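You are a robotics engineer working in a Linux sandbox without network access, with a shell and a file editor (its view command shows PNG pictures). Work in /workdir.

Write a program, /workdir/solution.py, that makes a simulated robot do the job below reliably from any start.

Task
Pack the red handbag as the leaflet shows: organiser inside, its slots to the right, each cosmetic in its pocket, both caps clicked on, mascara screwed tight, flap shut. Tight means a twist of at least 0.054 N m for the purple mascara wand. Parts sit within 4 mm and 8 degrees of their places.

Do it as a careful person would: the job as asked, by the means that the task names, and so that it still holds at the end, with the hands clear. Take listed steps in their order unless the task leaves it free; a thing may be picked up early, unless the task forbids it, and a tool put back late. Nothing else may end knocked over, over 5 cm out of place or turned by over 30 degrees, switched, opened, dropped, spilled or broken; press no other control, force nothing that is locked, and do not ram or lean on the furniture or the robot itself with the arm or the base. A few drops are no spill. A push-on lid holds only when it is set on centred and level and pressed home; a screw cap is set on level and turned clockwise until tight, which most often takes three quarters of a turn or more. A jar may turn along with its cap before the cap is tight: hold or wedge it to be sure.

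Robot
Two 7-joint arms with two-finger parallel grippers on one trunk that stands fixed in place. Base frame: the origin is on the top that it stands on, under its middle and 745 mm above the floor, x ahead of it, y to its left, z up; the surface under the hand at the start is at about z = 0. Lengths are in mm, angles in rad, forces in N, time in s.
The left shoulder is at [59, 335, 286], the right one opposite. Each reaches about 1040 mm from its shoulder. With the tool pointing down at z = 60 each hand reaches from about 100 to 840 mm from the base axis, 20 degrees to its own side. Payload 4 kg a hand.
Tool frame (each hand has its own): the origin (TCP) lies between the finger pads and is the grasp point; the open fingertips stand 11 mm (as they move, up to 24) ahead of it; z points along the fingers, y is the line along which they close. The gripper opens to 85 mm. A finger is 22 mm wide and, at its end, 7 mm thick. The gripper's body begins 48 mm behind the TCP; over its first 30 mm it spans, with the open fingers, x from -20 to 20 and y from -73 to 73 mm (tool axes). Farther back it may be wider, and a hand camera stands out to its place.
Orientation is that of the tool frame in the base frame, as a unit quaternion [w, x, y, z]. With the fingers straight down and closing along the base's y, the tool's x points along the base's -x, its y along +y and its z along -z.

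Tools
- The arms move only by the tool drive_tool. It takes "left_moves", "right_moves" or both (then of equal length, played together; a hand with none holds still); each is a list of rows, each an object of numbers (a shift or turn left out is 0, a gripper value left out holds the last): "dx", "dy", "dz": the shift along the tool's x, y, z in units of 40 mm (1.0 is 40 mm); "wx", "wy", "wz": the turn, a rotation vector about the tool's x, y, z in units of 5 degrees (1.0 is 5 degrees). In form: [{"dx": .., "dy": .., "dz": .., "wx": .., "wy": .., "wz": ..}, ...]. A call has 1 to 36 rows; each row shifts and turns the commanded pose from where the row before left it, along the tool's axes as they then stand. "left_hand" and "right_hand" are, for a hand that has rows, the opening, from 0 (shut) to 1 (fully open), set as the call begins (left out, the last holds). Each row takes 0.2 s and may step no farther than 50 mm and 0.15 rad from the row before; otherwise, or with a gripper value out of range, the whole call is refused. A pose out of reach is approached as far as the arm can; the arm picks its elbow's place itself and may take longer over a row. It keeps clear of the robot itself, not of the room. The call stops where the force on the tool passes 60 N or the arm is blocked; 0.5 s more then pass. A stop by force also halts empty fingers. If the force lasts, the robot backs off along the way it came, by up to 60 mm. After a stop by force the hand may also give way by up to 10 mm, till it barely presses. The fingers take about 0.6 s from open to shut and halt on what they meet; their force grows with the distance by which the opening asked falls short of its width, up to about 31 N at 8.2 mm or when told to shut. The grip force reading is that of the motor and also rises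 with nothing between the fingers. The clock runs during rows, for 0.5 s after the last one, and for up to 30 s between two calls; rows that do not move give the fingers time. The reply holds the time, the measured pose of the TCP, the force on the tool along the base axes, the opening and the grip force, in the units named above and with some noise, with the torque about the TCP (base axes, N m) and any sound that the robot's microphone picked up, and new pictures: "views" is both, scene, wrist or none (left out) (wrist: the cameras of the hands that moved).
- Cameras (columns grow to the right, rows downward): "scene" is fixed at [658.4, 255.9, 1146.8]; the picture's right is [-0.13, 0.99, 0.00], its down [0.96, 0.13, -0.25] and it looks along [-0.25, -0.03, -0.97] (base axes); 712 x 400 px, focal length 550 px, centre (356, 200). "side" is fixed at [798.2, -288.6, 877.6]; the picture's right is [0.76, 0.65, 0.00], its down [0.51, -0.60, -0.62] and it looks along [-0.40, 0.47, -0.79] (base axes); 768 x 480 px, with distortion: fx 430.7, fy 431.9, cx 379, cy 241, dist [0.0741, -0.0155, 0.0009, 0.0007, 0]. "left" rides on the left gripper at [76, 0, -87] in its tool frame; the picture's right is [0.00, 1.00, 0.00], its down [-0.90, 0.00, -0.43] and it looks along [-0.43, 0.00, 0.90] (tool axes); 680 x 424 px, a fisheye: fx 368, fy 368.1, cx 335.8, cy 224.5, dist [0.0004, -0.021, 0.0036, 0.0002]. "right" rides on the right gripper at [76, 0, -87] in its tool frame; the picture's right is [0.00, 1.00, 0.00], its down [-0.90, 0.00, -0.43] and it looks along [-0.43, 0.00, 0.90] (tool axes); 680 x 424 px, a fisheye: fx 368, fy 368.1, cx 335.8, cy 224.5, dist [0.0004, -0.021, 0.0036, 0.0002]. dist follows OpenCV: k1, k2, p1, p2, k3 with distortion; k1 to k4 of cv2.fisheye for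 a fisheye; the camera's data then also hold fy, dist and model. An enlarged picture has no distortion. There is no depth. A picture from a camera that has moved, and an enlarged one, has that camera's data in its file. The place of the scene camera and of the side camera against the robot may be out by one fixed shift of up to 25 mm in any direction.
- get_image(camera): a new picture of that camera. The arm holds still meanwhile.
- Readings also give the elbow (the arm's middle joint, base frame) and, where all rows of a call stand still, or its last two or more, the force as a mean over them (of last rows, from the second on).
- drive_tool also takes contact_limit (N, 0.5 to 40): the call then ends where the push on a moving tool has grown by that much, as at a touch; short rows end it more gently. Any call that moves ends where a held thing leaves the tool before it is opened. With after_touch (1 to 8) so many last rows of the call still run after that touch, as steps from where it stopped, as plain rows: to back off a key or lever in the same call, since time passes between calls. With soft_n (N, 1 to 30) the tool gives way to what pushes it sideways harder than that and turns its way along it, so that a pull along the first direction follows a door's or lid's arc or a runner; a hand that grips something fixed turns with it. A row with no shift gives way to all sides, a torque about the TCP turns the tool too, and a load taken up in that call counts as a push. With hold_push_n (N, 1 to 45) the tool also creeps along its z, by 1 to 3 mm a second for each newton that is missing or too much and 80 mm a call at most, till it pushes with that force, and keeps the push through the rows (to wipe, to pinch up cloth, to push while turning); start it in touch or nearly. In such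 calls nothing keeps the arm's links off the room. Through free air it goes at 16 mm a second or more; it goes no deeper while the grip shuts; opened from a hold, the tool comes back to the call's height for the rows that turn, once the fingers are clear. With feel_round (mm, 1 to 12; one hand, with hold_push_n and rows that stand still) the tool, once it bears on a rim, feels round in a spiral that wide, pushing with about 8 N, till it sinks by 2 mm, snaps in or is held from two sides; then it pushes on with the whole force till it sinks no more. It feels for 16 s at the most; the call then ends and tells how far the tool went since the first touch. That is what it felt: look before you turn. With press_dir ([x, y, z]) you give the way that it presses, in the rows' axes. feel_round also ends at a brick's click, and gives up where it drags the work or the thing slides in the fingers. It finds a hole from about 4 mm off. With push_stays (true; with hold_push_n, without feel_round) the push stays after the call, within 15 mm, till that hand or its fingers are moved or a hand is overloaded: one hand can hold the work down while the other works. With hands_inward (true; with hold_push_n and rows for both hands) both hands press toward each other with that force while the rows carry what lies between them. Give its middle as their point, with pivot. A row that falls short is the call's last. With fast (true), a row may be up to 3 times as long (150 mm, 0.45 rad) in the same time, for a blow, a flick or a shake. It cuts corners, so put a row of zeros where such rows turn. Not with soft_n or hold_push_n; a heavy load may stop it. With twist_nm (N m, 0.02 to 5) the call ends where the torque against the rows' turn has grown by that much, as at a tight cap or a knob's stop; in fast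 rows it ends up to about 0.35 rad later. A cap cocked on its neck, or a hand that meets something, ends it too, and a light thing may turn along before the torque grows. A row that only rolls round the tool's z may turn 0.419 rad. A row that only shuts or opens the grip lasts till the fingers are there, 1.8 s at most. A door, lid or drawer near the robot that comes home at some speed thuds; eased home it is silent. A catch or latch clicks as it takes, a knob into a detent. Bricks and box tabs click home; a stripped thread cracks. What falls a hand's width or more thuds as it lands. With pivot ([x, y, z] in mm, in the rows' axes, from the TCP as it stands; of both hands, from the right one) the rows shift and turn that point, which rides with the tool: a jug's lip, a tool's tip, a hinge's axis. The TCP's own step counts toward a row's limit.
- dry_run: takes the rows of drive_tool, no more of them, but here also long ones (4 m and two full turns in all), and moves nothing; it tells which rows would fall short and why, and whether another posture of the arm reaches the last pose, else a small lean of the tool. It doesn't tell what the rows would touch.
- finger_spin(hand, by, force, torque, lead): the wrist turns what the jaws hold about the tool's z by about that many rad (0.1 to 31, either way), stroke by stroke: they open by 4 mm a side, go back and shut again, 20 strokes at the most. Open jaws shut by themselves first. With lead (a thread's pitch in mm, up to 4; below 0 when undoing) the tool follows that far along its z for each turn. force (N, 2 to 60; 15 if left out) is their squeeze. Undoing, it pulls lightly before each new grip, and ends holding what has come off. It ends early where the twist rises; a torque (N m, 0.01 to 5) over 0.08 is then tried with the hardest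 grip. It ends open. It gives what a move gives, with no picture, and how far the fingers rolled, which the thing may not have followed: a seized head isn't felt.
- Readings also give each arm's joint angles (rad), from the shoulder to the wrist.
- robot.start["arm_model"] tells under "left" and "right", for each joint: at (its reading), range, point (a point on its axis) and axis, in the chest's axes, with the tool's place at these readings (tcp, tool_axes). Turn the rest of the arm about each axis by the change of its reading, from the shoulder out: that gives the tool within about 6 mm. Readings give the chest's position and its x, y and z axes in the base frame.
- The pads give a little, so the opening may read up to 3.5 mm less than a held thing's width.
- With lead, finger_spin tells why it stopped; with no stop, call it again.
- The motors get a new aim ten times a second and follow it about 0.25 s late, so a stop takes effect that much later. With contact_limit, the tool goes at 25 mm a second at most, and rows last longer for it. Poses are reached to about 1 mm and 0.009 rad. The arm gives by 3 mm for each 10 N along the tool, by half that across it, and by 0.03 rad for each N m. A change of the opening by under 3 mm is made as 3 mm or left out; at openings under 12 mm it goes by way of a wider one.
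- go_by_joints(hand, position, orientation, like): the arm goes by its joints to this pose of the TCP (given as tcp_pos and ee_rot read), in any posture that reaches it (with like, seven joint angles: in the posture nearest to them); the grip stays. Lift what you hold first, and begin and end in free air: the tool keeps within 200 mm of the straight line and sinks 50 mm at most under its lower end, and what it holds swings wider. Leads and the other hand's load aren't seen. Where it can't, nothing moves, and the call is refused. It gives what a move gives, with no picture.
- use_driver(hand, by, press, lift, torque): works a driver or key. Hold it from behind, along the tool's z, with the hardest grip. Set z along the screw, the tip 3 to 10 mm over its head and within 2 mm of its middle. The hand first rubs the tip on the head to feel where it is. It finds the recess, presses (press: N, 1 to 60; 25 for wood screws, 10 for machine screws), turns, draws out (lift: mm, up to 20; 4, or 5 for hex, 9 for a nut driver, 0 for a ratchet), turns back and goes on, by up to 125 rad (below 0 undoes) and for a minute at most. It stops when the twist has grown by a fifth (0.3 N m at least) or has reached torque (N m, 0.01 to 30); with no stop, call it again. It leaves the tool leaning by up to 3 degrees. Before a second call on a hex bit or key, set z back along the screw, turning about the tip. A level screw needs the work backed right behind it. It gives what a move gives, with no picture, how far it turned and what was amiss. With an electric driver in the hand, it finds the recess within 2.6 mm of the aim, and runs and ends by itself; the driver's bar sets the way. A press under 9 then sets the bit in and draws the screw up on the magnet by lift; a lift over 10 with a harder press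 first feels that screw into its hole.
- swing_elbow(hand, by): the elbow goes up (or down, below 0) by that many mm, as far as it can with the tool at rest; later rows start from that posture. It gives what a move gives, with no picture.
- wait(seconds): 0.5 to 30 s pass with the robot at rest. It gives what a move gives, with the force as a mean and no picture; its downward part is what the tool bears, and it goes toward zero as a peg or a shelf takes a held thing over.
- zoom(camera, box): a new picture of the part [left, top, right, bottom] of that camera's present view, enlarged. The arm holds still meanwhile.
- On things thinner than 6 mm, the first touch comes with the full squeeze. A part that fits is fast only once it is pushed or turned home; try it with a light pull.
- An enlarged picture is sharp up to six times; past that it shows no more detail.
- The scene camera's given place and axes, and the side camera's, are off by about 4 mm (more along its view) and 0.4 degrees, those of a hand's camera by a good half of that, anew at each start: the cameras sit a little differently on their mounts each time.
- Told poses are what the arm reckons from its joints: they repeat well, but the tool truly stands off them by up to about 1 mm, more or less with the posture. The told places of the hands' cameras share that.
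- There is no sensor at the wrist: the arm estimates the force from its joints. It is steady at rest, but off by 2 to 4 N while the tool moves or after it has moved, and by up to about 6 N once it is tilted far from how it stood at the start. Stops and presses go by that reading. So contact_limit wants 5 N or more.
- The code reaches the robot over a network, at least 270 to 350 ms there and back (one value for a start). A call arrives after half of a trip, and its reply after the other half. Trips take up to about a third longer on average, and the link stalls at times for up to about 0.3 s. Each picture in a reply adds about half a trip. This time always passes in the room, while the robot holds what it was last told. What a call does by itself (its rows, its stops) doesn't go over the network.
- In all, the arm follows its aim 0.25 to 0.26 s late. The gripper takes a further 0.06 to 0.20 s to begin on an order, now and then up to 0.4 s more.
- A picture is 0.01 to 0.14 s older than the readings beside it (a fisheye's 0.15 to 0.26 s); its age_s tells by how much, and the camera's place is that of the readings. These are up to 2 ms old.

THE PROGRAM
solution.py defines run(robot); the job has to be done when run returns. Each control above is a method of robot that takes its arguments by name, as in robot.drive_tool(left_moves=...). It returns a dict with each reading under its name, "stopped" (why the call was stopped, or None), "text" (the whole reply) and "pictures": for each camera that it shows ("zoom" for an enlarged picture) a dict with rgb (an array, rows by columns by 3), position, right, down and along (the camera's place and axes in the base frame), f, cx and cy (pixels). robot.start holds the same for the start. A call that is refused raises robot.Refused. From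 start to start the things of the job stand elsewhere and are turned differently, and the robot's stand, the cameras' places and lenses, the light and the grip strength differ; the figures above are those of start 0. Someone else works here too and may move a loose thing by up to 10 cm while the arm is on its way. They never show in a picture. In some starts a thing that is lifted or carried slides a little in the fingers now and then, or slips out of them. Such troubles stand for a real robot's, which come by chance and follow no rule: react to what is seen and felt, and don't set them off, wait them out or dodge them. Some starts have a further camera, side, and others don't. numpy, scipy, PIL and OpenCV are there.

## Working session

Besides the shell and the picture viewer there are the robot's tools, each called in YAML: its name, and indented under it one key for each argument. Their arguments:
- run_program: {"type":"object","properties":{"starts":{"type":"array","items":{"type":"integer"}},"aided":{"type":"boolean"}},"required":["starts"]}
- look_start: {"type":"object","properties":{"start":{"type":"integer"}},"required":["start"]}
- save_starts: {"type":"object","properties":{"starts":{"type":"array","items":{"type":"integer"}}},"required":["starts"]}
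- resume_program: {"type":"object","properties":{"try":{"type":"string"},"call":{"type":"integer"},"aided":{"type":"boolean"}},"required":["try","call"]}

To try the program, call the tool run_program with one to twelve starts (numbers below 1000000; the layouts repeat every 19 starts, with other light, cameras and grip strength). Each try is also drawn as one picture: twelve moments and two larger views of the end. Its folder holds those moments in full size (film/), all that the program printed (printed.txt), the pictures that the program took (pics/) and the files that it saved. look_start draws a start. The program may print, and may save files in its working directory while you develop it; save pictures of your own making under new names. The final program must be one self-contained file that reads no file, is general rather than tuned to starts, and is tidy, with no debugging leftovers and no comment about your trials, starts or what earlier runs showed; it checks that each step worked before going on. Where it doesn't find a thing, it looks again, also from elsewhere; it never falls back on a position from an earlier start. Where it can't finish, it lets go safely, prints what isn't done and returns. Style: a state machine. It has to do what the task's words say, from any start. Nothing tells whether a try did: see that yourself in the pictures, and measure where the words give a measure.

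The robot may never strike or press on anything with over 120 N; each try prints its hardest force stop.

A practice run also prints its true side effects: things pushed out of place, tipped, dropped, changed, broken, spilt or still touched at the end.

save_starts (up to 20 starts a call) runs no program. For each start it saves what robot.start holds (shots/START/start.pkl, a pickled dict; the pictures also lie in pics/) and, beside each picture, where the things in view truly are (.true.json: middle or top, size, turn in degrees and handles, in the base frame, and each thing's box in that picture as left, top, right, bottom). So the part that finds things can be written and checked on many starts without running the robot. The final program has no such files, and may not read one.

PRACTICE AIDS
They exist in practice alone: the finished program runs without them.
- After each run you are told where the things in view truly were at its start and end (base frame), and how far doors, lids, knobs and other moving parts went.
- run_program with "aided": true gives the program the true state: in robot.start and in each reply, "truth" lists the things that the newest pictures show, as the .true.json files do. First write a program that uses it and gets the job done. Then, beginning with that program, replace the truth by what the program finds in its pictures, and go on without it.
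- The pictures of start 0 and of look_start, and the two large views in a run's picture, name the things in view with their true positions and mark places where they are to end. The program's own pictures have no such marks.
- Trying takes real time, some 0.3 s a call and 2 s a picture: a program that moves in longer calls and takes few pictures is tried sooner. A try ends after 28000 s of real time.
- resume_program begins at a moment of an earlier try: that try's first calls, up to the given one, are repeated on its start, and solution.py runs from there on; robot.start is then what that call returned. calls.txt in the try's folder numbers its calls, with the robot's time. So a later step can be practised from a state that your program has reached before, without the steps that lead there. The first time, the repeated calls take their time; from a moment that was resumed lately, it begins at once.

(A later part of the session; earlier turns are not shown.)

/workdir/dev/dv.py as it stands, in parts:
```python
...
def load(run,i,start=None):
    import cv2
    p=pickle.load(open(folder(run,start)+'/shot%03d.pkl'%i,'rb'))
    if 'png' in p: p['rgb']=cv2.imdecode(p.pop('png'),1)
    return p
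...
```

run_program:
  starts: [212,213,214,215,216,217,218,219,220,221,222,223]

```text
start 212: the program ran to its end; ended at 746 s after 376 calls; force stops 0; side effects: none; picture: runs/070_start212/film.png
truly, at the start (base frame, mm): red handbag middle [346.0, 328.0, 80.0], turned 88.0 degrees; beige organiser middle [232.0, 74.0, 72.0], turned 88.0 degrees; gold lipstick middle [417.0, -65.0, 36.0], turned -6.0 degrees; purple mascara middle [351.0, 68.0, 41.0], turned 88.0 degrees; teal perfume spray middle [354.0, 138.0, 50.0], turned 88.0 degrees; orange serum bottle middle [413.0, 526.0, 69.0], turned 88.0 degrees; pink highlighter carton middle [304.0, 550.0, 46.0], turned 88.0 degrees; black blusher compact middle [306.0, 630.0, 40.0], turned 88.0 degrees; gold lipstick cap middle [429.0, -5.0, 31.0], turned 88.0 degrees; purple mascara wand middle [431.0, 65.0, 70.0], turned 88.0 degrees; teal perfume cap middle [434.0, 135.0, 35.0], turned 88.0 degrees; red handbag flap middle [236.0, 332.0, 163.0], turned to 172.0 degrees (shut 0.0, open 172.0); white work board middle [336.0, 328.0, 11.0], turned 88.0 degrees; steel wand stand middle [431.0, 65.0, 49.0], turned 88.0 degrees
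truly, at the end (base frame, mm): red handbag middle [346.0, 328.0, 80.0], turned 88.0 degrees; beige organiser middle [347.0, 328.0, 78.0], turned 88.0 degrees; gold lipstick middle [343.0, 232.0, 71.0], turned 29.0 degrees; purple mascara middle [344.0, 264.0, 66.0], turned 151.0 degrees; teal perfume spray middle [345.0, 297.0, 75.0], turned 88.0 degrees; orange serum bottle middle [348.0, 361.0, 82.0], turned 88.0 degrees; pink highlighter carton middle [350.0, 397.0, 71.0], turned 87.0 degrees; black blusher compact middle [351.0, 429.0, 65.0], turned 88.0 degrees; gold lipstick cap middle [343.0, 232.0, 90.0], turned 104.0 degrees; purple mascara wand middle [344.0, 264.0, 91.0], turned 139.0 degrees; teal perfume cap middle [345.0, 297.0, 108.0], turned 88.0 degrees; red handbag flap middle [367.0, 327.0, 126.0], turned to -0.0 degrees (shut 0.0, open 172.0); handbag leaflet middle [-34.0, 636.0, 133.0], turned 103.0 degrees
truly, parts that move: red handbag flap turns from 0 (shut) to 172 (open) degrees: 172 at the start, -0 to 172 on the way, -0 at the end
The handbag is packed and shut.

start 213: the program ran to its end; ended at 949 s after 465 calls; force stops 0; side effects: none; picture: runs/070_start213/film.png
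truly, at the start (base frame, mm): red handbag middle [343.0, 327.0, 80.0], turned 88.0 degrees; beige organiser middle [230.0, 73.0, 72.0], turned 88.0 degrees; gold lipstick middle [546.0, 50.0, 9.0], turned 87.0 degrees; purple mascara middle [350.0, 67.0, 41.0], turned 88.0 degrees; teal perfume spray middle [352.0, 137.0, 50.0], turned 88.0 degrees; orange serum bottle middle [410.0, 525.0, 69.0], turned 88.0 degrees; pink highlighter carton middle [301.0, 549.0, 46.0], turned 88.0 degrees; black blusher compact middle [303.0, 629.0, 40.0], turned 88.0 degrees; gold lipstick cap middle [530.0, -73.0, 10.0], turned -127.0 degrees; purple mascara wand middle [430.0, 64.0, 70.0], turned 88.0 degrees; teal perfume cap middle [432.0, 134.0, 35.0], turned 88.0 degrees; red handbag flap middle [233.0, 331.0, 163.0], turned to 172.0 degrees (shut 0.0, open 172.0); steel wand stand middle [430.0, 64.0, 49.0], turned 88.0 degrees; white work board middle [333.0, 328.0, 11.0], turned 88.0 degrees
truly, at the end (base frame, mm): red handbag middle [344.0, 327.0, 80.0], turned 88.0 degrees; beige organiser middle [344.0, 328.0, 78.0], turned 88.0 degrees; gold lipstick middle [340.0, 232.0, 71.0], turned -114.0 degrees; purple mascara middle [342.0, 264.0, 66.0], turned 35.0 degrees; teal perfume spray middle [343.0, 297.0, 75.0], turned 88.0 degrees; orange serum bottle middle [345.0, 361.0, 82.0], turned 88.0 degrees; pink highlighter carton middle [347.0, 396.0, 71.0], turned 88.0 degrees; black blusher compact middle [347.0, 429.0, 65.0], turned 89.0 degrees; gold lipstick cap middle [340.0, 232.0, 90.0], turned -21.0 degrees; purple mascara wand middle [342.0, 264.0, 91.0], turned 23.0 degrees; teal perfume cap middle [343.0, 297.0, 108.0], turned 87.0 degrees; red handbag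 flap middle [365.0, 327.0, 126.0], turned to -0.0 degrees (shut 0.0, open 172.0)
truly, parts that move: red handbag flap turns from 0 (shut) to 172 (open) degrees: 172 at the start, -0 to 172 on the way, -0 at the end
grasp: the organiser is no longer where it was
The handbag is packed and shut.

start 214: the program ran to its end; ended at 833 s after 398 calls; force stops 0; side effects: none; picture: runs/070_start214/film.png
truly, at the start (base frame, mm): red handbag middle [368.0, 296.0, 80.0], turned 91.0 degrees; beige organiser middle [270.0, 36.0, 72.0], turned 91.0 degrees; gold lipstick middle [192.0, 40.0, 36.0], turned -35.0 degrees; purple mascara middle [390.0, 37.0, 41.0], turned 91.0 degrees; teal perfume spray middle [138.0, 142.0, 11.0], turned 78.0 degrees; orange serum bottle middle [423.0, 498.0, 69.0], turned 91.0 degrees; pink highlighter carton middle [312.0, 515.0, 46.0], turned 91.0 degrees; black blusher compact middle [310.0, 595.0, 40.0], turned 91.0 degrees; gold lipstick cap middle [472.0, -31.0, 31.0], turned 91.0 degrees; purple mascara wand middle [470.0, 39.0, 70.0], turned 91.0 degrees; teal perfume cap middle [468.0, 109.0, 35.0], turned 91.0 degrees; steel wand stand middle [470.0, 39.0, 49.0], turned 91.0 degrees; red handbag flap middle [258.0, 293.0, 163.0], turned to 172.0 degrees (shut 0.0, open 172.0); white work board middle [358.0, 296.0, 11.0], turned 91.0 degrees
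truly, at the end (base frame, mm): red handbag middle [369.0, 296.0, 80.0], turned 91.0 degrees; beige organiser middle [369.0, 296.0, 78.0], turned 91.0 degrees; gold lipstick middle [371.0, 199.0, 71.0], turned 12.0 degrees; purple mascara middle [371.0, 232.0, 66.0], turned -134.0 degrees; teal perfume spray middle [370.0, 264.0, 75.0], turned -10.0 degrees; orange serum bottle middle [369.0, 329.0, 82.0], turned 91.0 degrees; pink highlighter carton middle [368.0, 365.0, 71.0], turned 91.0 degrees; black blusher compact middle [368.0, 396.0, 65.0], turned 91.0 degrees; gold lipstick cap middle [371.0, 199.0, 90.0], turned 121.0 degrees; purple mascara wand middle [371.0, 232.0, 91.0], turned -171.0 degrees; teal perfume cap middle [370.0, 264.0, 108.0], turned 90.0 degrees; red handbag flap middle [390.0, 297.0, 126.0], turned to -0.0 degrees (shut 0.0, open 172.0); handbag leaflet middle [-3.0, 679.0, 133.0], turned 97.0 degrees
truly, parts that move: red handbag flap turns from 0 (shut) to 172 (open) degrees: 172 at the start, -0 to 172 on the way, -0 at the end
The handbag is packed and shut.

start 215: the program ran to its end; ended at 739 s after 369 calls; force stops 0; side effects: none; picture: runs/070_start215/film.png
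truly, at the start (base frame, mm): red handbag middle [347.0, 312.0, 80.0], turned 86.0 degrees; beige organiser middle [225.0, 61.0, 72.0], turned 86.0 degrees; gold lipstick middle [446.0, -86.0, 36.0], turned -36.0 degrees; purple mascara middle [345.0, 51.0, 41.0], turned 86.0 degrees; teal perfume spray middle [514.0, 305.0, 40.0], turned -71.0 degrees; orange serum bottle middle [420.0, 507.0, 69.0], turned 86.0 degrees; pink highlighter carton middle [312.0, 535.0, 46.0], turned 86.0 degrees; black blusher compact middle [317.0, 614.0, 40.0], turned 86.0 degrees; gold lipstick cap middle [420.0, -24.0, 31.0], turned 86.0 degrees; purple mascara wand middle [424.0, 46.0, 70.0], turned 86.0 degrees; teal perfume cap middle [429.0, 116.0, 35.0], turned 86.0 degrees; steel wand stand middle [424.0, 46.0, 49.0], turned 86.0 degrees; red handbag flap middle [237.0, 319.0, 163.0], turned to 172.0 degrees (shut 0.0, open 172.0); white work board middle [337.0, 312.0, 11.0], turned 86.0 degrees
truly, at the end (base frame, mm): red handbag middle [347.0, 312.0, 80.0], turned 86.0 degrees; beige organiser middle [348.0, 312.0, 78.0], turned 86.0 degrees; gold lipstick middle [341.0, 215.0, 71.0], turned -9.0 degrees; purple mascara middle [344.0, 248.0, 66.0], turned -155.0 degrees; teal perfume spray middle [346.0, 282.0, 75.0], turned -68.0 degrees; orange serum bottle middle [351.0, 345.0, 82.0], turned 77.0 degrees; pink highlighter carton middle [354.0, 380.0, 71.0], turned 86.0 degrees; black blusher compact middle [355.0, 412.0, 65.0], turned 86.0 degrees; gold lipstick cap middle [342.0, 215.0, 91.0], turned 97.0 degrees; purple mascara wand middle [344.0, 248.0, 91.0], turned -168.0 degrees; teal perfume cap middle [346.0, 282.0, 108.0], turned 86.0 degrees; red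 handbag flap middle [368.0, 310.0, 126.0], turned to -0.0 degrees (shut 0.0, open 172.0); handbag leaflet middle [-37.0, 626.0, 133.0], turned 92.0 degrees
truly, parts that move: red handbag flap turns from 0 (shut) to 172 (open) degrees: 172 at the start, -0 to 172 on the way, -0 at the end
The handbag is packed and shut.

start 216: the program ran to its end; ended at 852 s after 422 calls; force stops 0; side effects: none; picture: runs/070_start216/film.png
truly, at the start (base frame, mm): red handbag middle [355.0, 301.0, 80.0], turned 88.0 degrees; beige organiser middle [239.0, 47.0, 72.0], turned 88.0 degrees; gold lipstick middle [516.0, 202.0, 36.0], turned 77.0 degrees; purple mascara middle [359.0, 41.0, 41.0], turned 88.0 degrees; teal perfume spray middle [362.0, 110.0, 50.0], turned 88.0 degrees; orange serum bottle middle [423.0, 498.0, 69.0], turned 88.0 degrees; pink highlighter carton middle [314.0, 523.0, 46.0], turned 88.0 degrees; black blusher compact middle [317.0, 603.0, 40.0], turned 88.0 degrees; gold lipstick cap middle [467.0, -111.0, 10.0], turned -64.0 degrees; purple mascara wand middle [439.0, 37.0, 70.0], turned 88.0 degrees; teal perfume cap middle [442.0, 107.0, 35.0], turned 88.0 degrees; steel wand stand middle [439.0, 37.0, 49.0], turned 88.0 degrees; red handbag flap middle [245.0, 305.0, 163.0], turned to 172.0 degrees (shut 0.0, open 172.0)
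truly, at the end (base frame, mm): red handbag middle [348.0, 300.0, 80.0], turned 88.0 degrees; beige organiser middle [344.0, 300.0, 78.0], turned 89.0 degrees; gold lipstick middle [343.0, 204.0, 71.0], turned 79.0 degrees; purple mascara middle [342.0, 236.0, 66.0], turned 125.0 degrees; teal perfume spray middle [344.0, 269.0, 75.0], turned 89.0 degrees; orange serum bottle middle [345.0, 333.0, 82.0], turned 89.0 degrees; pink highlighter carton middle [346.0, 369.0, 71.0], turned 88.0 degrees; black blusher compact middle [347.0, 401.0, 65.0], turned 89.0 degrees; gold lipstick cap middle [343.0, 204.0, 90.0], turned -56.0 degrees; purple mascara wand middle [342.0, 236.0, 91.0], turned 112.0 degrees; teal perfume cap middle [344.0, 269.0, 108.0], turned 73.0 degrees; red handbag flap middle [368.0, 299.0, 126.0], turned to -0.0 degrees (shut 0.0, open 172.0); handbag leaflet middle [-5.0, 634.0, 133.0], turned 74.0 degrees
truly, parts that move: red handbag flap turns from 0 (shut) to 172 (open) degrees: 172 at the start, -0 to 172 on the way, -0 at the end
grasp: the perfume cap is not between the fingers
shut: the fingers met something behind the flap
latch: the flap is not down
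The handbag is packed and shut.

start 217: the program ran to its end; ended at 747 s after 370 calls; force stops 0; side effects: none; picture: runs/070_start217/film.png
truly, at the start (base frame, mm): red handbag middle [343.0, 310.0, 80.0], turned 86.0 degrees; beige organiser middle [221.0, 59.0, 72.0], turned 86.0 degrees; gold lipstick middle [336.0, -21.0, 46.0], turned 86.0 degrees; purple mascara middle [340.0, 49.0, 41.0], turned 86.0 degrees; teal perfume spray middle [345.0, 119.0, 50.0], turned 86.0 degrees; orange serum bottle middle [417.0, 505.0, 69.0], turned 86.0 degrees; pink highlighter carton middle [308.0, 533.0, 46.0], turned 86.0 degrees; black blusher compact middle [314.0, 612.0, 40.0], turned 86.0 degrees; gold lipstick cap middle [415.0, -26.0, 31.0], turned 86.0 degrees; purple mascara wand middle [420.0, 44.0, 70.0], turned 86.0 degrees; teal perfume cap middle [425.0, 114.0, 35.0], turned 86.0 degrees; steel wand stand middle [420.0, 44.0, 49.0], turned 86.0 degrees; red handbag flap middle [233.0, 317.0, 163.0], turned to 172.0 degrees (shut 0.0, open 172.0); white work board middle [333.0, 310.0, 11.0], turned 86.0 degrees
truly, at the end (base frame, mm): red handbag middle [344.0, 310.0, 80.0], turned 86.0 degrees; beige organiser middle [344.0, 311.0, 78.0], turned 86.0 degrees; gold lipstick middle [337.0, 215.0, 71.0], turned 120.0 degrees; purple mascara middle [340.0, 248.0, 66.0], turned -150.0 degrees; teal perfume spray middle [342.0, 281.0, 75.0], turned 85.0 degrees; orange serum bottle middle [346.0, 345.0, 82.0], turned 86.0 degrees; pink highlighter carton middle [349.0, 379.0, 71.0], turned 86.0 degrees; black blusher compact middle [351.0, 412.0, 65.0], turned 86.0 degrees; gold lipstick cap middle [337.0, 215.0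, 90.0], turned 100.0 degrees; purple mascara wand middle [340.0, 248.0, 91.0], turned -161.0 degrees; teal perfume cap middle [342.0, 281.0, 108.0], turned 86.0 degrees; red handbag flap middle [364.0, 308.0, 126.0], turned to -0.0 degrees (shut 0.0, open 172.0); handbag leaflet middle [-21.0, 662.0, 133.0], turned 91.0 degrees
truly, parts that move: red handbag flap turns from 0 (shut) to 172 (open) degrees: 172 at the start, -0 to 172 on the way, -0 at the end
The handbag is packed and shut.

start 218: the program ran to its end; ended at 852 s after 441 calls; force stops 0; side effects: none; picture: runs/070_start218/film.png
truly, at the start (base frame, mm): red handbag middle [313.0, 305.0, 80.0], turned 89.0 degrees; beige organiser middle [201.0, 49.0, 72.0], turned 89.0 degrees; gold lipstick middle [320.0, -25.0, 46.0], turned 89.0 degrees; purple mascara middle [321.0, 45.0, 41.0], turned 89.0 degrees; teal perfume spray middle [323.0, 115.0, 50.0], turned 89.0 degrees; orange serum bottle middle [374.0, 504.0, 69.0], turned 89.0 degrees; pink highlighter carton middle [265.0, 526.0, 46.0], turned 89.0 degrees; black blusher compact middle [266.0, 606.0, 40.0], turned 89.0 degrees; gold lipstick cap middle [454.0, -90.0, 9.0], turned -81.0 degrees; purple mascara wand middle [401.0, 43.0, 70.0], turned 89.0 degrees; teal perfume cap middle [403.0, 113.0, 35.0], turned 89.0 degrees; red handbag flap middle [203.0, 308.0, 163.0], turned to 172.0 degrees (shut 0.0, open 172.0); white work board middle [301.0, 305.0, 11.0], turned 89.0 degrees; steel wand stand middle [401.0, 43.0, 49.0], turned 89.0 degrees
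truly, at the end (base frame, mm): red handbag middle [313.0, 306.0, 80.0], turned 89.0 degrees; beige organiser middle [313.0, 307.0, 78.0], turned 88.0 degrees; gold lipstick middle [311.0, 211.0, 71.0], turned 121.0 degrees; purple mascara middle [311.0, 243.0, 66.0], turned -153.0 degrees; teal perfume spray middle [312.0, 276.0, 75.0], turned 89.0 degrees; orange serum bottle middle [314.0, 341.0, 82.0], turned 98.0 degrees; pink highlighter carton middle [315.0, 376.0, 71.0], turned 88.0 degrees; black blusher compact middle [316.0, 408.0, 65.0], turned 88.0 degrees; gold lipstick cap middle [311.0, 211.0, 90.0], turned -10.0 degrees; purple mascara wand middle [311.0, 243.0, 91.0], turned 175.0 degrees; teal perfume cap middle [312.0, 276.0, 108.0], turned 89.0 degrees; red handbag flap middle [334.0, 305.0, 126.0], turned to -0.0 degrees (shut 0.0, open 172.0)
truly, parts that move: red handbag flap turns from 0 (shut) to 172 (open) degrees: 172 at the start, -0 to 172 on the way, -0 at the end
centre: the organiser does not stay in the middle of the bag
The handbag is packed and shut.

start 219: the program ran to its end; ended at 782 s after 404 calls; force stops 0; side effects: none; picture: runs/070_start219/film.png
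truly, at the start (base frame, mm): red handbag middle [437.0, 191.0, 80.0], turned 44.0 degrees; beige organiser middle [178.0, 87.0, 72.0], turned 44.0 degrees; gold lipstick middle [210.0, -49.0, 46.0], turned 44.0 degrees; purple mascara middle [260.0, -1.0, 41.0], turned 44.0 degrees; teal perfume spray middle [300.0, 313.0, 40.0], turned -170.0 degrees; orange serum bottle middle [622.0, 287.0, 69.0], turned 44.0 degrees; pink highlighter carton middle [560.0, 380.0, 46.0], turned 44.0 degrees; black blusher compact middle [617.0, 435.0, 40.0], turned 44.0 degrees; gold lipstick cap middle [265.0, -107.0, 31.0], turned 44.0 degrees; purple mascara wand middle [316.0, -58.0, 70.0], turned 44.0 degrees; teal perfume cap middle [366.0, -10.0, 35.0], turned 44.0 degrees; steel wand stand middle [316.0, -58.0, 49.0], turned 44.0 degrees; red handbag flap middle [360.0, 270.0, 163.0], turned to 172.0 degrees (shut 0.0, open 172.0); handbag leaflet middle [289.0, 597.0, 133.0], turned 50.0 degrees; white work board middle [430.0, 198.0, 11.0], turned 44.0 degrees
truly, at the end (base frame, mm): red handbag middle [437.0, 190.0, 80.0], turned 44.0 degrees; beige organiser middle [438.0, 190.0, 78.0], turned 44.0 degrees; gold lipstick middle [369.0, 124.0, 71.0], turned 45.0 degrees; purple mascara middle [392.0, 146.0, 66.0], turned 19.0 degrees; teal perfume spray middle [415.0, 169.0, 75.0], turned 41.0 degrees; orange serum bottle middle [462.0, 213.0, 82.0], turned 44.0 degrees; pink highlighter carton middle [487.0, 238.0, 71.0], turned 44.0 degrees; black blusher compact middle [510.0, 260.0, 65.0], turned 44.0 degrees; gold lipstick cap middle [369.0, 124.0, 90.0], turned 44.0 degrees; purple mascara wand middle [392.0, 146.0, 91.0], turned 20.0 degrees; teal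 perfume cap middle [415.0, 169.0, 108.0], turned 44.0 degrees; handbag leaflet middle [289.0, 597.0, 133.0], turned 50.0 degrees
truly, parts that move: red handbag flap turns from 0 (shut) to 172 (open) degrees: 172 at the start, -0 to 172 on the way, -0 at the end
The handbag is packed and shut.

start 220: the program ran to its end; ended at 708 s after 354 calls; force stops 0; side effects: none; picture: runs/070_start220/film.png
truly, at the start (base frame, mm): red handbag middle [337.0, 303.0, 80.0], turned 86.0 degrees; beige organiser middle [215.0, 53.0, 72.0], turned 86.0 degrees; gold lipstick middle [473.0, -77.0, 36.0], turned 103.0 degrees; purple mascara middle [335.0, 43.0, 41.0], turned 86.0 degrees; teal perfume spray middle [340.0, 113.0, 50.0], turned 86.0 degrees; orange serum bottle middle [411.0, 499.0, 69.0], turned 86.0 degrees; pink highlighter carton middle [302.0, 526.0, 46.0], turned 86.0 degrees; black blusher compact middle [308.0, 606.0, 40.0], turned 86.0 degrees; gold lipstick cap middle [410.0, -33.0, 31.0], turned 86.0 degrees; purple mascara wand middle [415.0, 37.0, 70.0], turned 86.0 degrees; teal perfume cap middle [420.0, 107.0, 35.0], turned 86.0 degrees; steel wand stand middle [415.0, 37.0, 49.0], turned 86.0 degrees; red handbag flap middle [228.0, 310.0, 163.0], turned to 172.0 degrees (shut 0.0, open 172.0)
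truly, at the end (base frame, mm): red handbag middle [338.0, 303.0, 80.0], turned 86.0 degrees; beige organiser middle [338.0, 302.0, 78.0], turned 86.0 degrees; gold lipstick middle [332.0, 205.0, 71.0], turned 120.0 degrees; purple mascara middle [334.0, 238.0, 66.0], turned -161.0 degrees; teal perfume spray middle [336.0, 271.0, 75.0], turned 86.0 degrees; orange serum bottle middle [341.0, 336.0, 82.0], turned 86.0 degrees; pink highlighter carton middle [344.0, 370.0, 71.0], turned 86.0 degrees; black blusher compact middle [346.0, 403.0, 65.0], turned 87.0 degrees; gold lipstick cap middle [332.0, 205.0, 90.0], turned 101.0 degrees; purple mascara wand middle [334.0, 238.0, 91.0], turned -174.0 degrees; teal perfume cap middle [336.0, 271.0, 108.0], turned 86.0 degrees; red handbag flap middle [359.0, 302.0, 126.0], turned to -0.0 degrees (shut 0.0, open 172.0); handbag leaflet middle [-35.0, 609.0, 133.0], turned 86.0 degrees
truly, parts that move: red handbag flap turns from 0 (shut) to 172 (open) degrees: 172 at the start, -0 to 172 on the way, -0 at the end
The handbag is packed and shut.

start 221: the program ran to its end; ended at 861 s after 414 calls; force stops 0; side effects: none; picture: runs/070_start221/film.png
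truly, at the start (base frame, mm): red handbag middle [360.0, 290.0, 80.0], turned 90.0 degrees; beige organiser middle [255.0, 32.0, 72.0], turned 90.0 degrees; gold lipstick middle [403.0, -101.0, 36.0], turned 13.0 degrees; purple mascara middle [375.0, 30.0, 41.0], turned 90.0 degrees; teal perfume spray middle [375.0, 100.0, 50.0], turned 90.0 degrees; orange serum bottle middle [420.0, 490.0, 69.0], turned 90.0 degrees; pink highlighter carton middle [310.0, 510.0, 46.0], turned 90.0 degrees; black blusher compact middle [310.0, 590.0, 40.0], turned 90.0 degrees; gold lipstick cap middle [528.0, -66.0, 10.0], turned 32.0 degrees; purple mascara wand middle [455.0, 30.0, 70.0], turned 90.0 degrees; teal perfume cap middle [455.0, 100.0, 35.0], turned 90.0 degrees; red handbag flap middle [250.0, 290.0, 163.0], turned to 172.0 degrees (shut 0.0, open 172.0); steel wand stand middle [455.0, 30.0, 49.0], turned 90.0 degrees; white work board middle [350.0, 290.0, 11.0], turned 90.0 degrees
truly, at the end (base frame, mm): red handbag middle [361.0, 289.0, 80.0], turned 90.0 degrees; beige organiser middle [360.0, 289.0, 78.0], turned 90.0 degrees; gold lipstick middle [360.0, 192.0, 71.0], turned 41.0 degrees; purple mascara middle [361.0, 225.0, 66.0], turned -143.0 degrees; teal perfume spray middle [360.0, 257.0, 75.0], turned 90.0 degrees; orange serum bottle middle [360.0, 322.0, 82.0], turned 90.0 degrees; pink highlighter carton middle [360.0, 357.0, 71.0], turned 90.0 degrees; black blusher compact middle [360.0, 390.0, 65.0], turned 90.0 degrees; gold lipstick cap middle [360.0, 192.0, 90.0], turned 98.0 degrees; purple mascara wand middle [361.0, 225.0, 91.0], turned 178.0 degrees; teal perfume cap middle [360.0, 257.0, 108.0], turned 90.0 degrees; handbag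 leaflet middle [6.0, 642.0, 133.0], turned 97.0 degrees; red handbag flap middle [381.0, 290.0, 126.0], turned to -0.0 degrees (shut 0.0, open 172.0)
truly, parts that move: red handbag flap turns from 0 (shut) to 172 (open) degrees: 172 at the start, -0 to 172 on the way, -0 at the end
The handbag is packed and shut.

start 222: the program ran to its end; ended at 881 s after 435 calls; force stops 0; side effects: none; picture: runs/070_start222/film.png
truly, at the start (base frame, mm): red handbag middle [360.0, 290.0, 80.0], turned 90.0 degrees; beige organiser middle [255.0, 32.0, 72.0], turned 90.0 degrees; gold lipstick middle [472.0, -101.0, 36.0], turned 47.0 degrees; purple mascara middle [375.0, 30.0, 41.0], turned 90.0 degrees; teal perfume spray middle [177.0, 55.0, 40.0], turned -115.0 degrees; orange serum bottle middle [420.0, 490.0, 69.0], turned 90.0 degrees; pink highlighter carton middle [310.0, 510.0, 46.0], turned 90.0 degrees; black blusher compact middle [310.0, 590.0, 40.0], turned 90.0 degrees; gold lipstick cap middle [525.0, -61.0, 9.0], turned 6.0 degrees; purple mascara wand middle [455.0, 30.0, 70.0], turned 90.0 degrees; teal perfume cap middle [455.0, 100.0, 35.0], turned 90.0 degrees; steel wand stand middle [455.0, 30.0, 49.0], turned 90.0 degrees; red handbag flap middle [250.0, 290.0, 163.0], turned to 172.0 degrees (shut 0.0, open 172.0); white work board middle [350.0, 290.0, 11.0], turned 90.0 degrees
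truly, at the end (base frame, mm): red handbag middle [361.0, 290.0, 80.0], turned 90.0 degrees; beige organiser middle [362.0, 291.0, 78.0], turned 90.0 degrees; gold lipstick middle [361.0, 194.0, 71.0], turned 79.0 degrees; purple mascara middle [362.0, 227.0, 66.0], turned 83.0 degrees; teal perfume spray middle [362.0, 260.0, 75.0], turned -119.0 degrees; orange serum bottle middle [362.0, 325.0, 82.0], turned 90.0 degrees; pink highlighter carton middle [362.0, 359.0, 71.0], turned 90.0 degrees; black blusher compact middle [362.0, 392.0, 65.0], turned 90.0 degrees; gold lipstick cap middle [361.0, 194.0, 90.0], turned -129.0 degrees; purple mascara wand middle [362.0, 227.0, 91.0], turned 20.0 degrees; teal perfume cap middle [362.0, 260.0, 109.0], turned 90.0 degrees; red handbag flap middle [382.0, 290.0, 126.0], turned to -0.0 degrees (shut 0.0, open 172.0); handbag leaflet middle [-24.0, 667.0, 133.0], turned 71.0 degrees
truly, parts that move: red handbag flap turns from 0 (shut) to 172 (open) degrees: 172 at the start, -0 to 172 on the way, -0 at the end
grasp: the mascara wand slipped out of the fingers
The handbag is packed and shut.

start 223: the program ran to its end; ended at 726 s after 370 calls; force stops 0; side effects: none; picture: runs/070_start223/film.png
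truly, at the start (base frame, mm): red handbag middle [376.0, 329.0, 80.0], turned 89.0 degrees; beige organiser middle [267.0, 73.0, 72.0], turned 89.0 degrees; gold lipstick middle [385.0, -1.0, 46.0], turned 89.0 degrees; purple mascara middle [387.0, 69.0, 41.0], turned 89.0 degrees; teal perfume spray middle [492.0, -70.0, 40.0], turned 2.0 degrees; orange serum bottle middle [439.0, 528.0, 69.0], turned 89.0 degrees; pink highlighter carton middle [329.0, 550.0, 46.0], turned 89.0 degrees; black blusher compact middle [330.0, 630.0, 40.0], turned 89.0 degrees; gold lipstick cap middle [465.0, -2.0, 31.0], turned 89.0 degrees; purple mascara wand middle [467.0, 68.0, 70.0], turned 89.0 degrees; teal perfume cap middle [468.0, 138.0, 35.0], turned 89.0 degrees; red handbag flap middle [266.0, 331.0, 163.0], turned to 172.0 degrees (shut 0.0, open 172.0); steel wand stand middle [467.0, 68.0, 49.0], turned 89.0 degrees; white work board middle [366.0, 329.0, 11.0], turned 89.0 degrees
truly, at the end (base frame, mm): red handbag middle [376.0, 329.0, 80.0], turned 89.0 degrees; beige organiser middle [376.0, 330.0, 78.0], turned 89.0 degrees; gold lipstick middle [374.0, 233.0, 71.0], turned 123.0 degrees; purple mascara middle [375.0, 266.0, 66.0], turned 155.0 degrees; teal perfume spray middle [376.0, 299.0, 75.0], turned 5.0 degrees; orange serum bottle middle [377.0, 363.0, 82.0], turned 88.0 degrees; pink highlighter carton middle [378.0, 399.0, 71.0], turned 89.0 degrees; black blusher compact middle [378.0, 431.0, 65.0], turned 89.0 degrees; gold lipstick cap middle [374.0, 233.0, 90.0], turned 103.0 degrees; purple mascara wand middle [375.0, 266.0, 91.0], turned 143.0 degrees; teal perfume cap middle [376.0, 299.0, 108.0], turned 89.0 degrees; red handbag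 flap middle [397.0, 329.0, 126.0], turned to -0.0 degrees (shut 0.0, open 172.0); handbag leaflet middle [14.0, 658.0, 133.0], turned 102.0 degrees
truly, parts that move: red handbag flap turns from 0 (shut) to 172 (open) degrees: 172 at the start, -0 to 172 on the way, -0 at the end
The handbag is packed and shut.
```

```bash
cd /workdir; cp solution.py old/sol_070.py; tail -45 runs/070_start216/calls.txt | tr '\n' ';'; ls runs/070_start216/pics | grep png | tail -8; ls runs/070_start216/film
```

```text
378 741.1 s drive_tool;379 743.3 s drive_tool;380 744.5 s drive_tool;381 744.9 s zoom;382 747.3 s drive_tool;383 747.6 s zoom;384 749.7 s drive_tool;385 750.9 s drive_tool;386 754.0 s drive_tool;387 755.2 s drive_tool;388 756.8 s drive_tool;389 758.1 s drive_tool;390 759.9 s drive_tool;391 760.2 s zoom;392 764.0 s drive_tool;393 764.3 s zoom;394 766.8 s drive_tool;395 768.3 s swing_elbow;396 769.7 s drive_tool;397 783.8 s go_by_joints;398 785.0 s drive_tool;399 787.9 s swing_elbow;400 789.1 s drive_tool;401 791.4 s drive_tool;402 793.1 s drive_tool;403 795.3 s drive_tool;404 795.6 s get_image;405 798.7 s drive_tool;406 801.7 s swing_elbow;407 802.0 s get_image;408 807.0 s drive_tool;409 808.1 s swing_elbow;410 809.4 s drive_tool;411 815.9 s go_by_joints;412 817.2 s drive_tool;413 823.0 s drive_tool;414 824.3 s drive_tool;415 827.6 s drive_tool;416 835.6 s drive_tool;417 841.1 s drive_tool;418 842.4 s drive_tool;419 844.2 s drive_tool;420 844.6 s get_image;421 850.6 s drive_tool;422 851.8 s swing_elbow;420_zoom.png
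428_zoom.png
430_zoom.png
438_zoom.png
440_zoom.png
452_left.png
455_left.png
469_right.png
00_0s.png
01_28s.png
02_79s.png
03_110s.png
04_153s.png
05_191s.png
06_269s.png
07_336s.png
08_465s.png
09_590s.png
10_770s.png
11_852s.png
```

View /workdir/runs/070_start216/film.png

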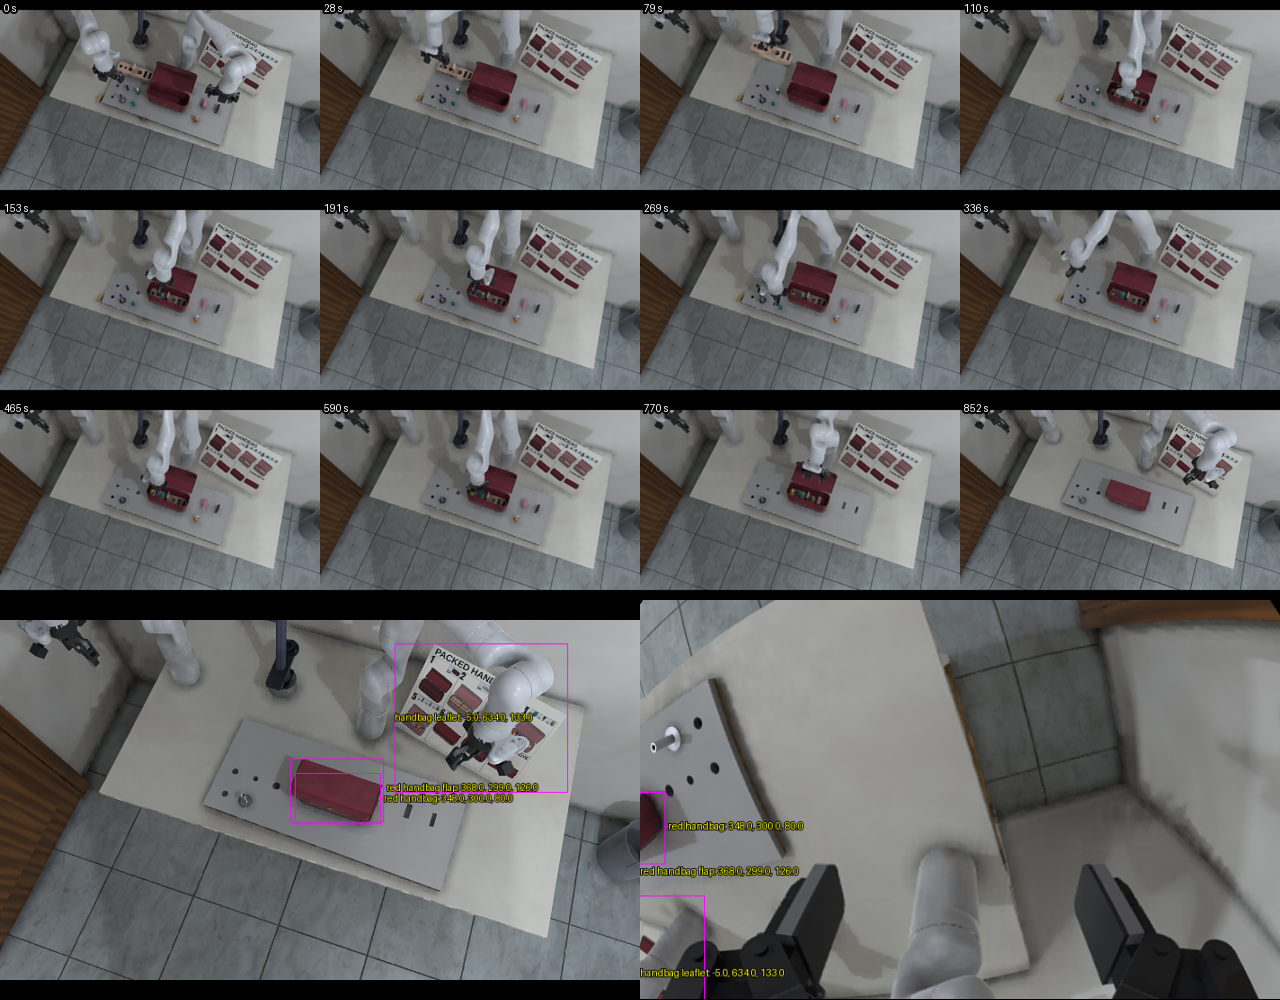

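```bash
cd /workdir; python3 - <<'E'
from PIL import Image
import json
n=('440_zoom','452_left','455_left','469_right')
ims=[Image.open(f'runs/070_start216/pics/{i}.png') for i in n]
W=max(i.width for i in ims)
o=Image.new('RGB',(W*2,680+424))
for k,i in enumerate(ims): o.paste(i,((k%2)*W,(k//2)*680))
o.save('my/f216.png')
for i in n: print(i, {k:v for k,v in json.load(open(f'runs/070_start216/pics/{i}.json')).items() if k in('position','along')})
E
sed -n 100,321p src/a_motion.py
```

```text
440_zoom {'position': [372.9, 302.5, 353.4], 'along': [-0.1938, 0.0042, -0.9811]}
452_left {'position': [356.7, 303.1, 439.9], 'along': [-0.1284, -0.0699, -0.9893]}
455_left {'position': [372.7, 341.1, 479.3], 'along': [-0.1263, 0.077, -0.989]}
469_right {'position': [352.0, 301.3, 440.5], 'along': [-0.1451, -0.0328, -0.9889]}
    def raised_to(self, z):
        return Place(at_height(self.origin, z), self.axes)

    def backed(self, by):
        return Place(self.origin - by * self.axis, self.axes)

    def nudged(self, change):
        """Shifted, and turned about its origin, by amounts along its own axes."""
        return Place(self.out(change[:3]), self.axes @ rotvec(change[3:]))

    def __matmul__(self, inner):
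        return Place(self.out(inner.origin), self.axes @ inner.axes)

    def inverse(self):
        return Place(self.within(np.zeros(3)), self.axes.T)


def between(corners, step=45.0):
    """Poses, a row apart, along the straight lines from the first of the corners through the others."""
    poses = []
    for start, goal in zip(corners, corners[1:]):
        way = start.inverse() @ goal
        turn = unrot(way.axes)
        count = int(np.ceil(max(np.linalg.norm(way.origin) / step, np.linalg.norm(turn) / min(0.145, 0.012 * step + 0.02), 1)))
        poses += [start.nudged(np.r_[way.origin, turn] * (k + 1) / count) for k in range(count)]
    return poses


def tip_reach(opening):
    """How far the fingertips stand ahead of the TCP at this opening."""
    return float(np.interp(opening, [0, 20, 40, 60, 85], [24.2, 23.8, 22.0, 18.6, 11.0]))


# ---------------------------------------------------------------- arms

# The room behind the robot is not seen. So far behind its shoulder a joint may rest, may pass, and may ever come.
LEEWAY, LEEWAY_PASSING, LEEWAY_UTMOST = 110.0, 140.0, 170.0
# How the mast in the robot's middle leans back, and how far the arm has to stay from it.
MAST_LEAN, MAST_BERTH = 0.1, 95.0


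class Arm:
    """One arm, moved to poses in the base frame."""

    def __init__(self, robot, side):
        self.robot, self.side = robot, side
        self.reading, self.sounds = robot.start, []
        model = robot.start["arm_model"][side]
        chest = np.array(robot.start["chest position"], float)
        self.zero = np.array(model["at"])
        self.limits = np.array(model["range"])
        self.points = np.array(model["point"]) + chest
        self.axes = unit(model["axis"])
        self.tool = Place(np.array(model["tcp"]) + chest, np.array(model["tool_axes"]).T)
        self.shoulder, self.front = self.points[1], heading(0.0)
        self.upper, self.fore, self.palm = np.linalg.norm(np.diff([*self.points[1::2], self.tool.origin], axis=0), axis=1)
        self.sign = 1.0 if side == "right" else -1.0

    def read(self, name):
        return self.reading[f"{self.side}_{name}"]

    @property
    def pose(self):
        w, x, y, z = self.read("ee_rot")
        return Place(self.read("tcp_pos"), Rotation.from_quat([x, y, z, w]).as_matrix())

    @property
    def opening(self):
        return self.read("opening")

    @property
    def lift(self):
        """The upward force on the tool."""
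        return self.read("contact_force")[2]

    def heard(self, *sounds):
        """Whether one of these was heard since the sounds were last cleared."""
        return any(sound in line for sound in sounds for line in self.sounds)

    def ask(self, name, **arguments):
        try:
            reply = getattr(self.robot, name)(**arguments)
        except self.robot.Refused as refusal:
            raise Refusal(f"{name} was refused: {refusal}") from refusal
        self.sounds += [line for line in reply["text"].splitlines() if "heard" in line]
        return reply

    def call(self, name, **arguments):
        self.reading = self.ask(name, **arguments)

    def forward(self, joints):
        """The tool's place, and the joints' points and axes, at these joint angles."""
        turn, shift, points, axes = np.eye(3), np.zeros(3), [], []
        for point, axis, angle in zip(self.points, self.axes, joints - self.zero):
            points.append(turn @ point + shift)
            axes.append(turn @ axis)
            turn = turn @ rotvec(axis * angle)
            shift = points[-1] - turn @ point
        return Place(shift, turn) @ self.tool, np.array(points), np.array(axes)

    def slopes(self, joints, pose):
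        """How the tool shifts and turns with each joint, and the shift and turn by which it misses the pose."""
        tool, points, axes = self.forward(joints)
        shifts = np.cross(axes, tool.origin - points)
        return np.r_[shifts.T, axes.T], np.r_[tool.origin - pose.origin, unrot(tool.axes @ pose.axes.T)]

    def radial(self, p):
        return bearing(p - self.shoulder)

    def twist(self, pose):
        """The wrist's roll at this pose: zero with the camera facing away from the shoulder."""
        return wrap(pose.psi - self.radial(pose.origin))

    def posture(self, pose, roll=None):
        """Joint angles with the elbow up for this pose, the last near roll if given, and by how much they miss it."""
        low, high = self.limits[:, 0] + 0.1, self.limits[:, 1] - 0.1
        radial = self.radial(pose.backed(self.palm).origin)
        roll = self.sign * wrap(pose.psi - radial) if roll is None else roll
        seed = np.clip([self.sign * radial, 0.5, 0, 1.7, 0, 0.9, roll], low + 1e-3, high - 1e-3)
        scale, weights = np.repeat([1.0, 300.0], 3), np.array([0.1, 0.1, 1.0, 0.1, 0.2, 0.1, 0.05])
        fit = least_squares(lambda joints: np.r_[scale * self.slopes(joints, pose)[1], weights * (joints - seed)], seed,
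                            lambda joints: np.r_[scale[:, None] * self.slopes(joints, pose)[0], np.diag(weights)],
                            bounds=(low, high), max_nfev=30)
        return fit.x, float(np.linalg.norm(fit.fun[:6]))

    def raised_elbow(self, pose):
        """Where the elbow is when it is as high as this pose lets it be."""
        line = pose.backed(self.palm).origin - self.shoulder
        span, way = np.linalg.norm(line), unit(line)
        along = min(self.upper, (span**2 + self.upper**2 - self.fore**2) / (2 * span))
        return self.shoulder + along * way + np.sqrt(self.upper**2 - along**2) * unit(UP - way[2] * way)

    def behind(self, *points):
        return float(((self.shoulder - np.array(points)) @ self.front).max())

    def may_reach(self, pose):
        wrist = pose.backed(self.palm).origin
        if abs(self.twist(pose)) > 2.7 or not 275 < np.linalg.norm(wrist - self.shoulder) < self.upper + self.fore - 4:
            return False
        elbow = self.raised_elbow(pose)
        x, y, z = np.linspace([self.shoulder, elbow, wrist], [elbow, wrist, pose.origin], 8).T
        return self.behind(elbow, wrist, pose.origin) < LEEWAY and np.hypot(x + MAST_LEAN * z, y).min() > MAST_BERTH

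    def reaches(self, *poses):
        return all(map(self.may_reach, poses)) and all(self.posture(pose)[1] < 1.0 for pose in poses)

    def jump(self, pose):
        """Go by the joints, through free air, into the elbow-up posture."""
        x, y, z, w = Rotation.from_matrix(pose.axes).as_quat()
        self.call("go_by_joints", hand=self.side, position=pose.origin.tolist(), orientation=[w, x, y, z],
                  like=self.posture(pose)[0].tolist())

    def foresee(self, poses):
        """On the way through the poses: whether the elbow swings too far back, and whether the arm is strained at all."""
        joints, back, cramped = np.array(self.read("joint angles")), -np.inf, False
        scale = np.repeat([0.001, 1.0], 3)
        for pose in poses:
            for _ in range(3):
                slopes, miss = self.slopes(joints, pose)
                slopes = scale[:, None] * slopes
                joints = joints - slopes.T @ np.linalg.solve(slopes @ slopes.T + 1e-4 * np.eye(6), scale * miss)
            elbow = self.forward(joints)[1][3]
            if self.behind(elbow) > self.behind(self.read("elbow")) + 5.0:
                back = max(back, self.behind(elbow))
            cramped |= elbow[2] < self.shoulder[2] or (np.abs(joints) > self.limits[:, 1] + 0.02)[3:].any()
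        return back > LEEWAY_UTMOST, back > LEEWAY_PASSING or cramped

    def sag(self):
        """How far the elbow is from where it is highest."""
        return float(np.linalg.norm(self.raised_elbow(self.pose) - self.read("elbow")))

    def raise_elbow(self, slack=40.0):
        if self.sag() > slack:
            self.call("swing_elbow", hand=self.side, by=300.0)

    def prepare(self, poses):
        """Raise the elbow if the way through the poses calls for it; gives what is then foreseen."""
        if not self.foresee(poses)[1]:
            return False, False
        self.raise_elbow()
        return self.foresee(poses)

    def swing(self, start, goal):
        """Poses between these two, through which the joints move evenly."""
        first, last = self.posture(start, self.read("joint angles")[6])[0], self.posture(goal)[0]
        count = int(np.ceil(np.abs(last - first).max() / 0.27))
        return [self.forward(joints)[0] for joints in np.linspace(first, last, count + 1)[1:-1]]

    def drive(self, rows, opening=None, **options):
        """Play rows of (shift, turn) in the tool's axes; tell whether none was stopped."""
        moves = [dict(zip(("dx", "dy", "dz", "wx", "wy", "wz"), (np.array(row) / ([40] * 3 + [np.radians(5)] * 3)).tolist()))
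                 for row in rows]
        if opening is not None:
            options[f"{self.side}_hand"] = float(np.clip(opening / 85.0, 0.0, 1.0))
        for first in range(0, len(moves), 36):
            self.call("drive_tool", **{f"{self.side}_moves": moves[first:first + 36]}, **options)
            if self.reading["stopped"]:
                return False
        return True

    def follow(self, poses, rest=1, **options):
        """Pass through these poses, a row each, and stand still for some more rows; tell whether the last was reached."""
        if self.prepare(poses)[0]:
            raise Trouble(f"the {self.side} elbow has no room")
        steps = [a.inverse() @ b for a, b in zip([self.pose] + poses, poses)]
        rows = [np.r_[step.origin, unrot(step.axes)] for step in steps] + [np.zeros(6)] * rest
        return self.drive(rows, **options) and self.off(poses[-1]) < 8.0

    def go(self, *goals, step=45.0, **options):
        """The same along straight lines through the goals, with a row of rest at each corner."""
        corners = [self.pose] + [goal for goal in goals for _ in range(2)]
        return self.follow(between(corners[:-1], step), **options)

    def off(self, goal):
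        """How far the hand is from the goal, counting 100 mm for each rad."""
        miss = goal.inverse() @ self.pose
        return float(np.linalg.norm(np.r_[miss.origin, 100 * unrot(miss.axes)]))

    def grip(self, opening):
        """Set the jaws and give the opening they came to."""
        self.drive([np.zeros(6)], opening)
        return self.opening
```

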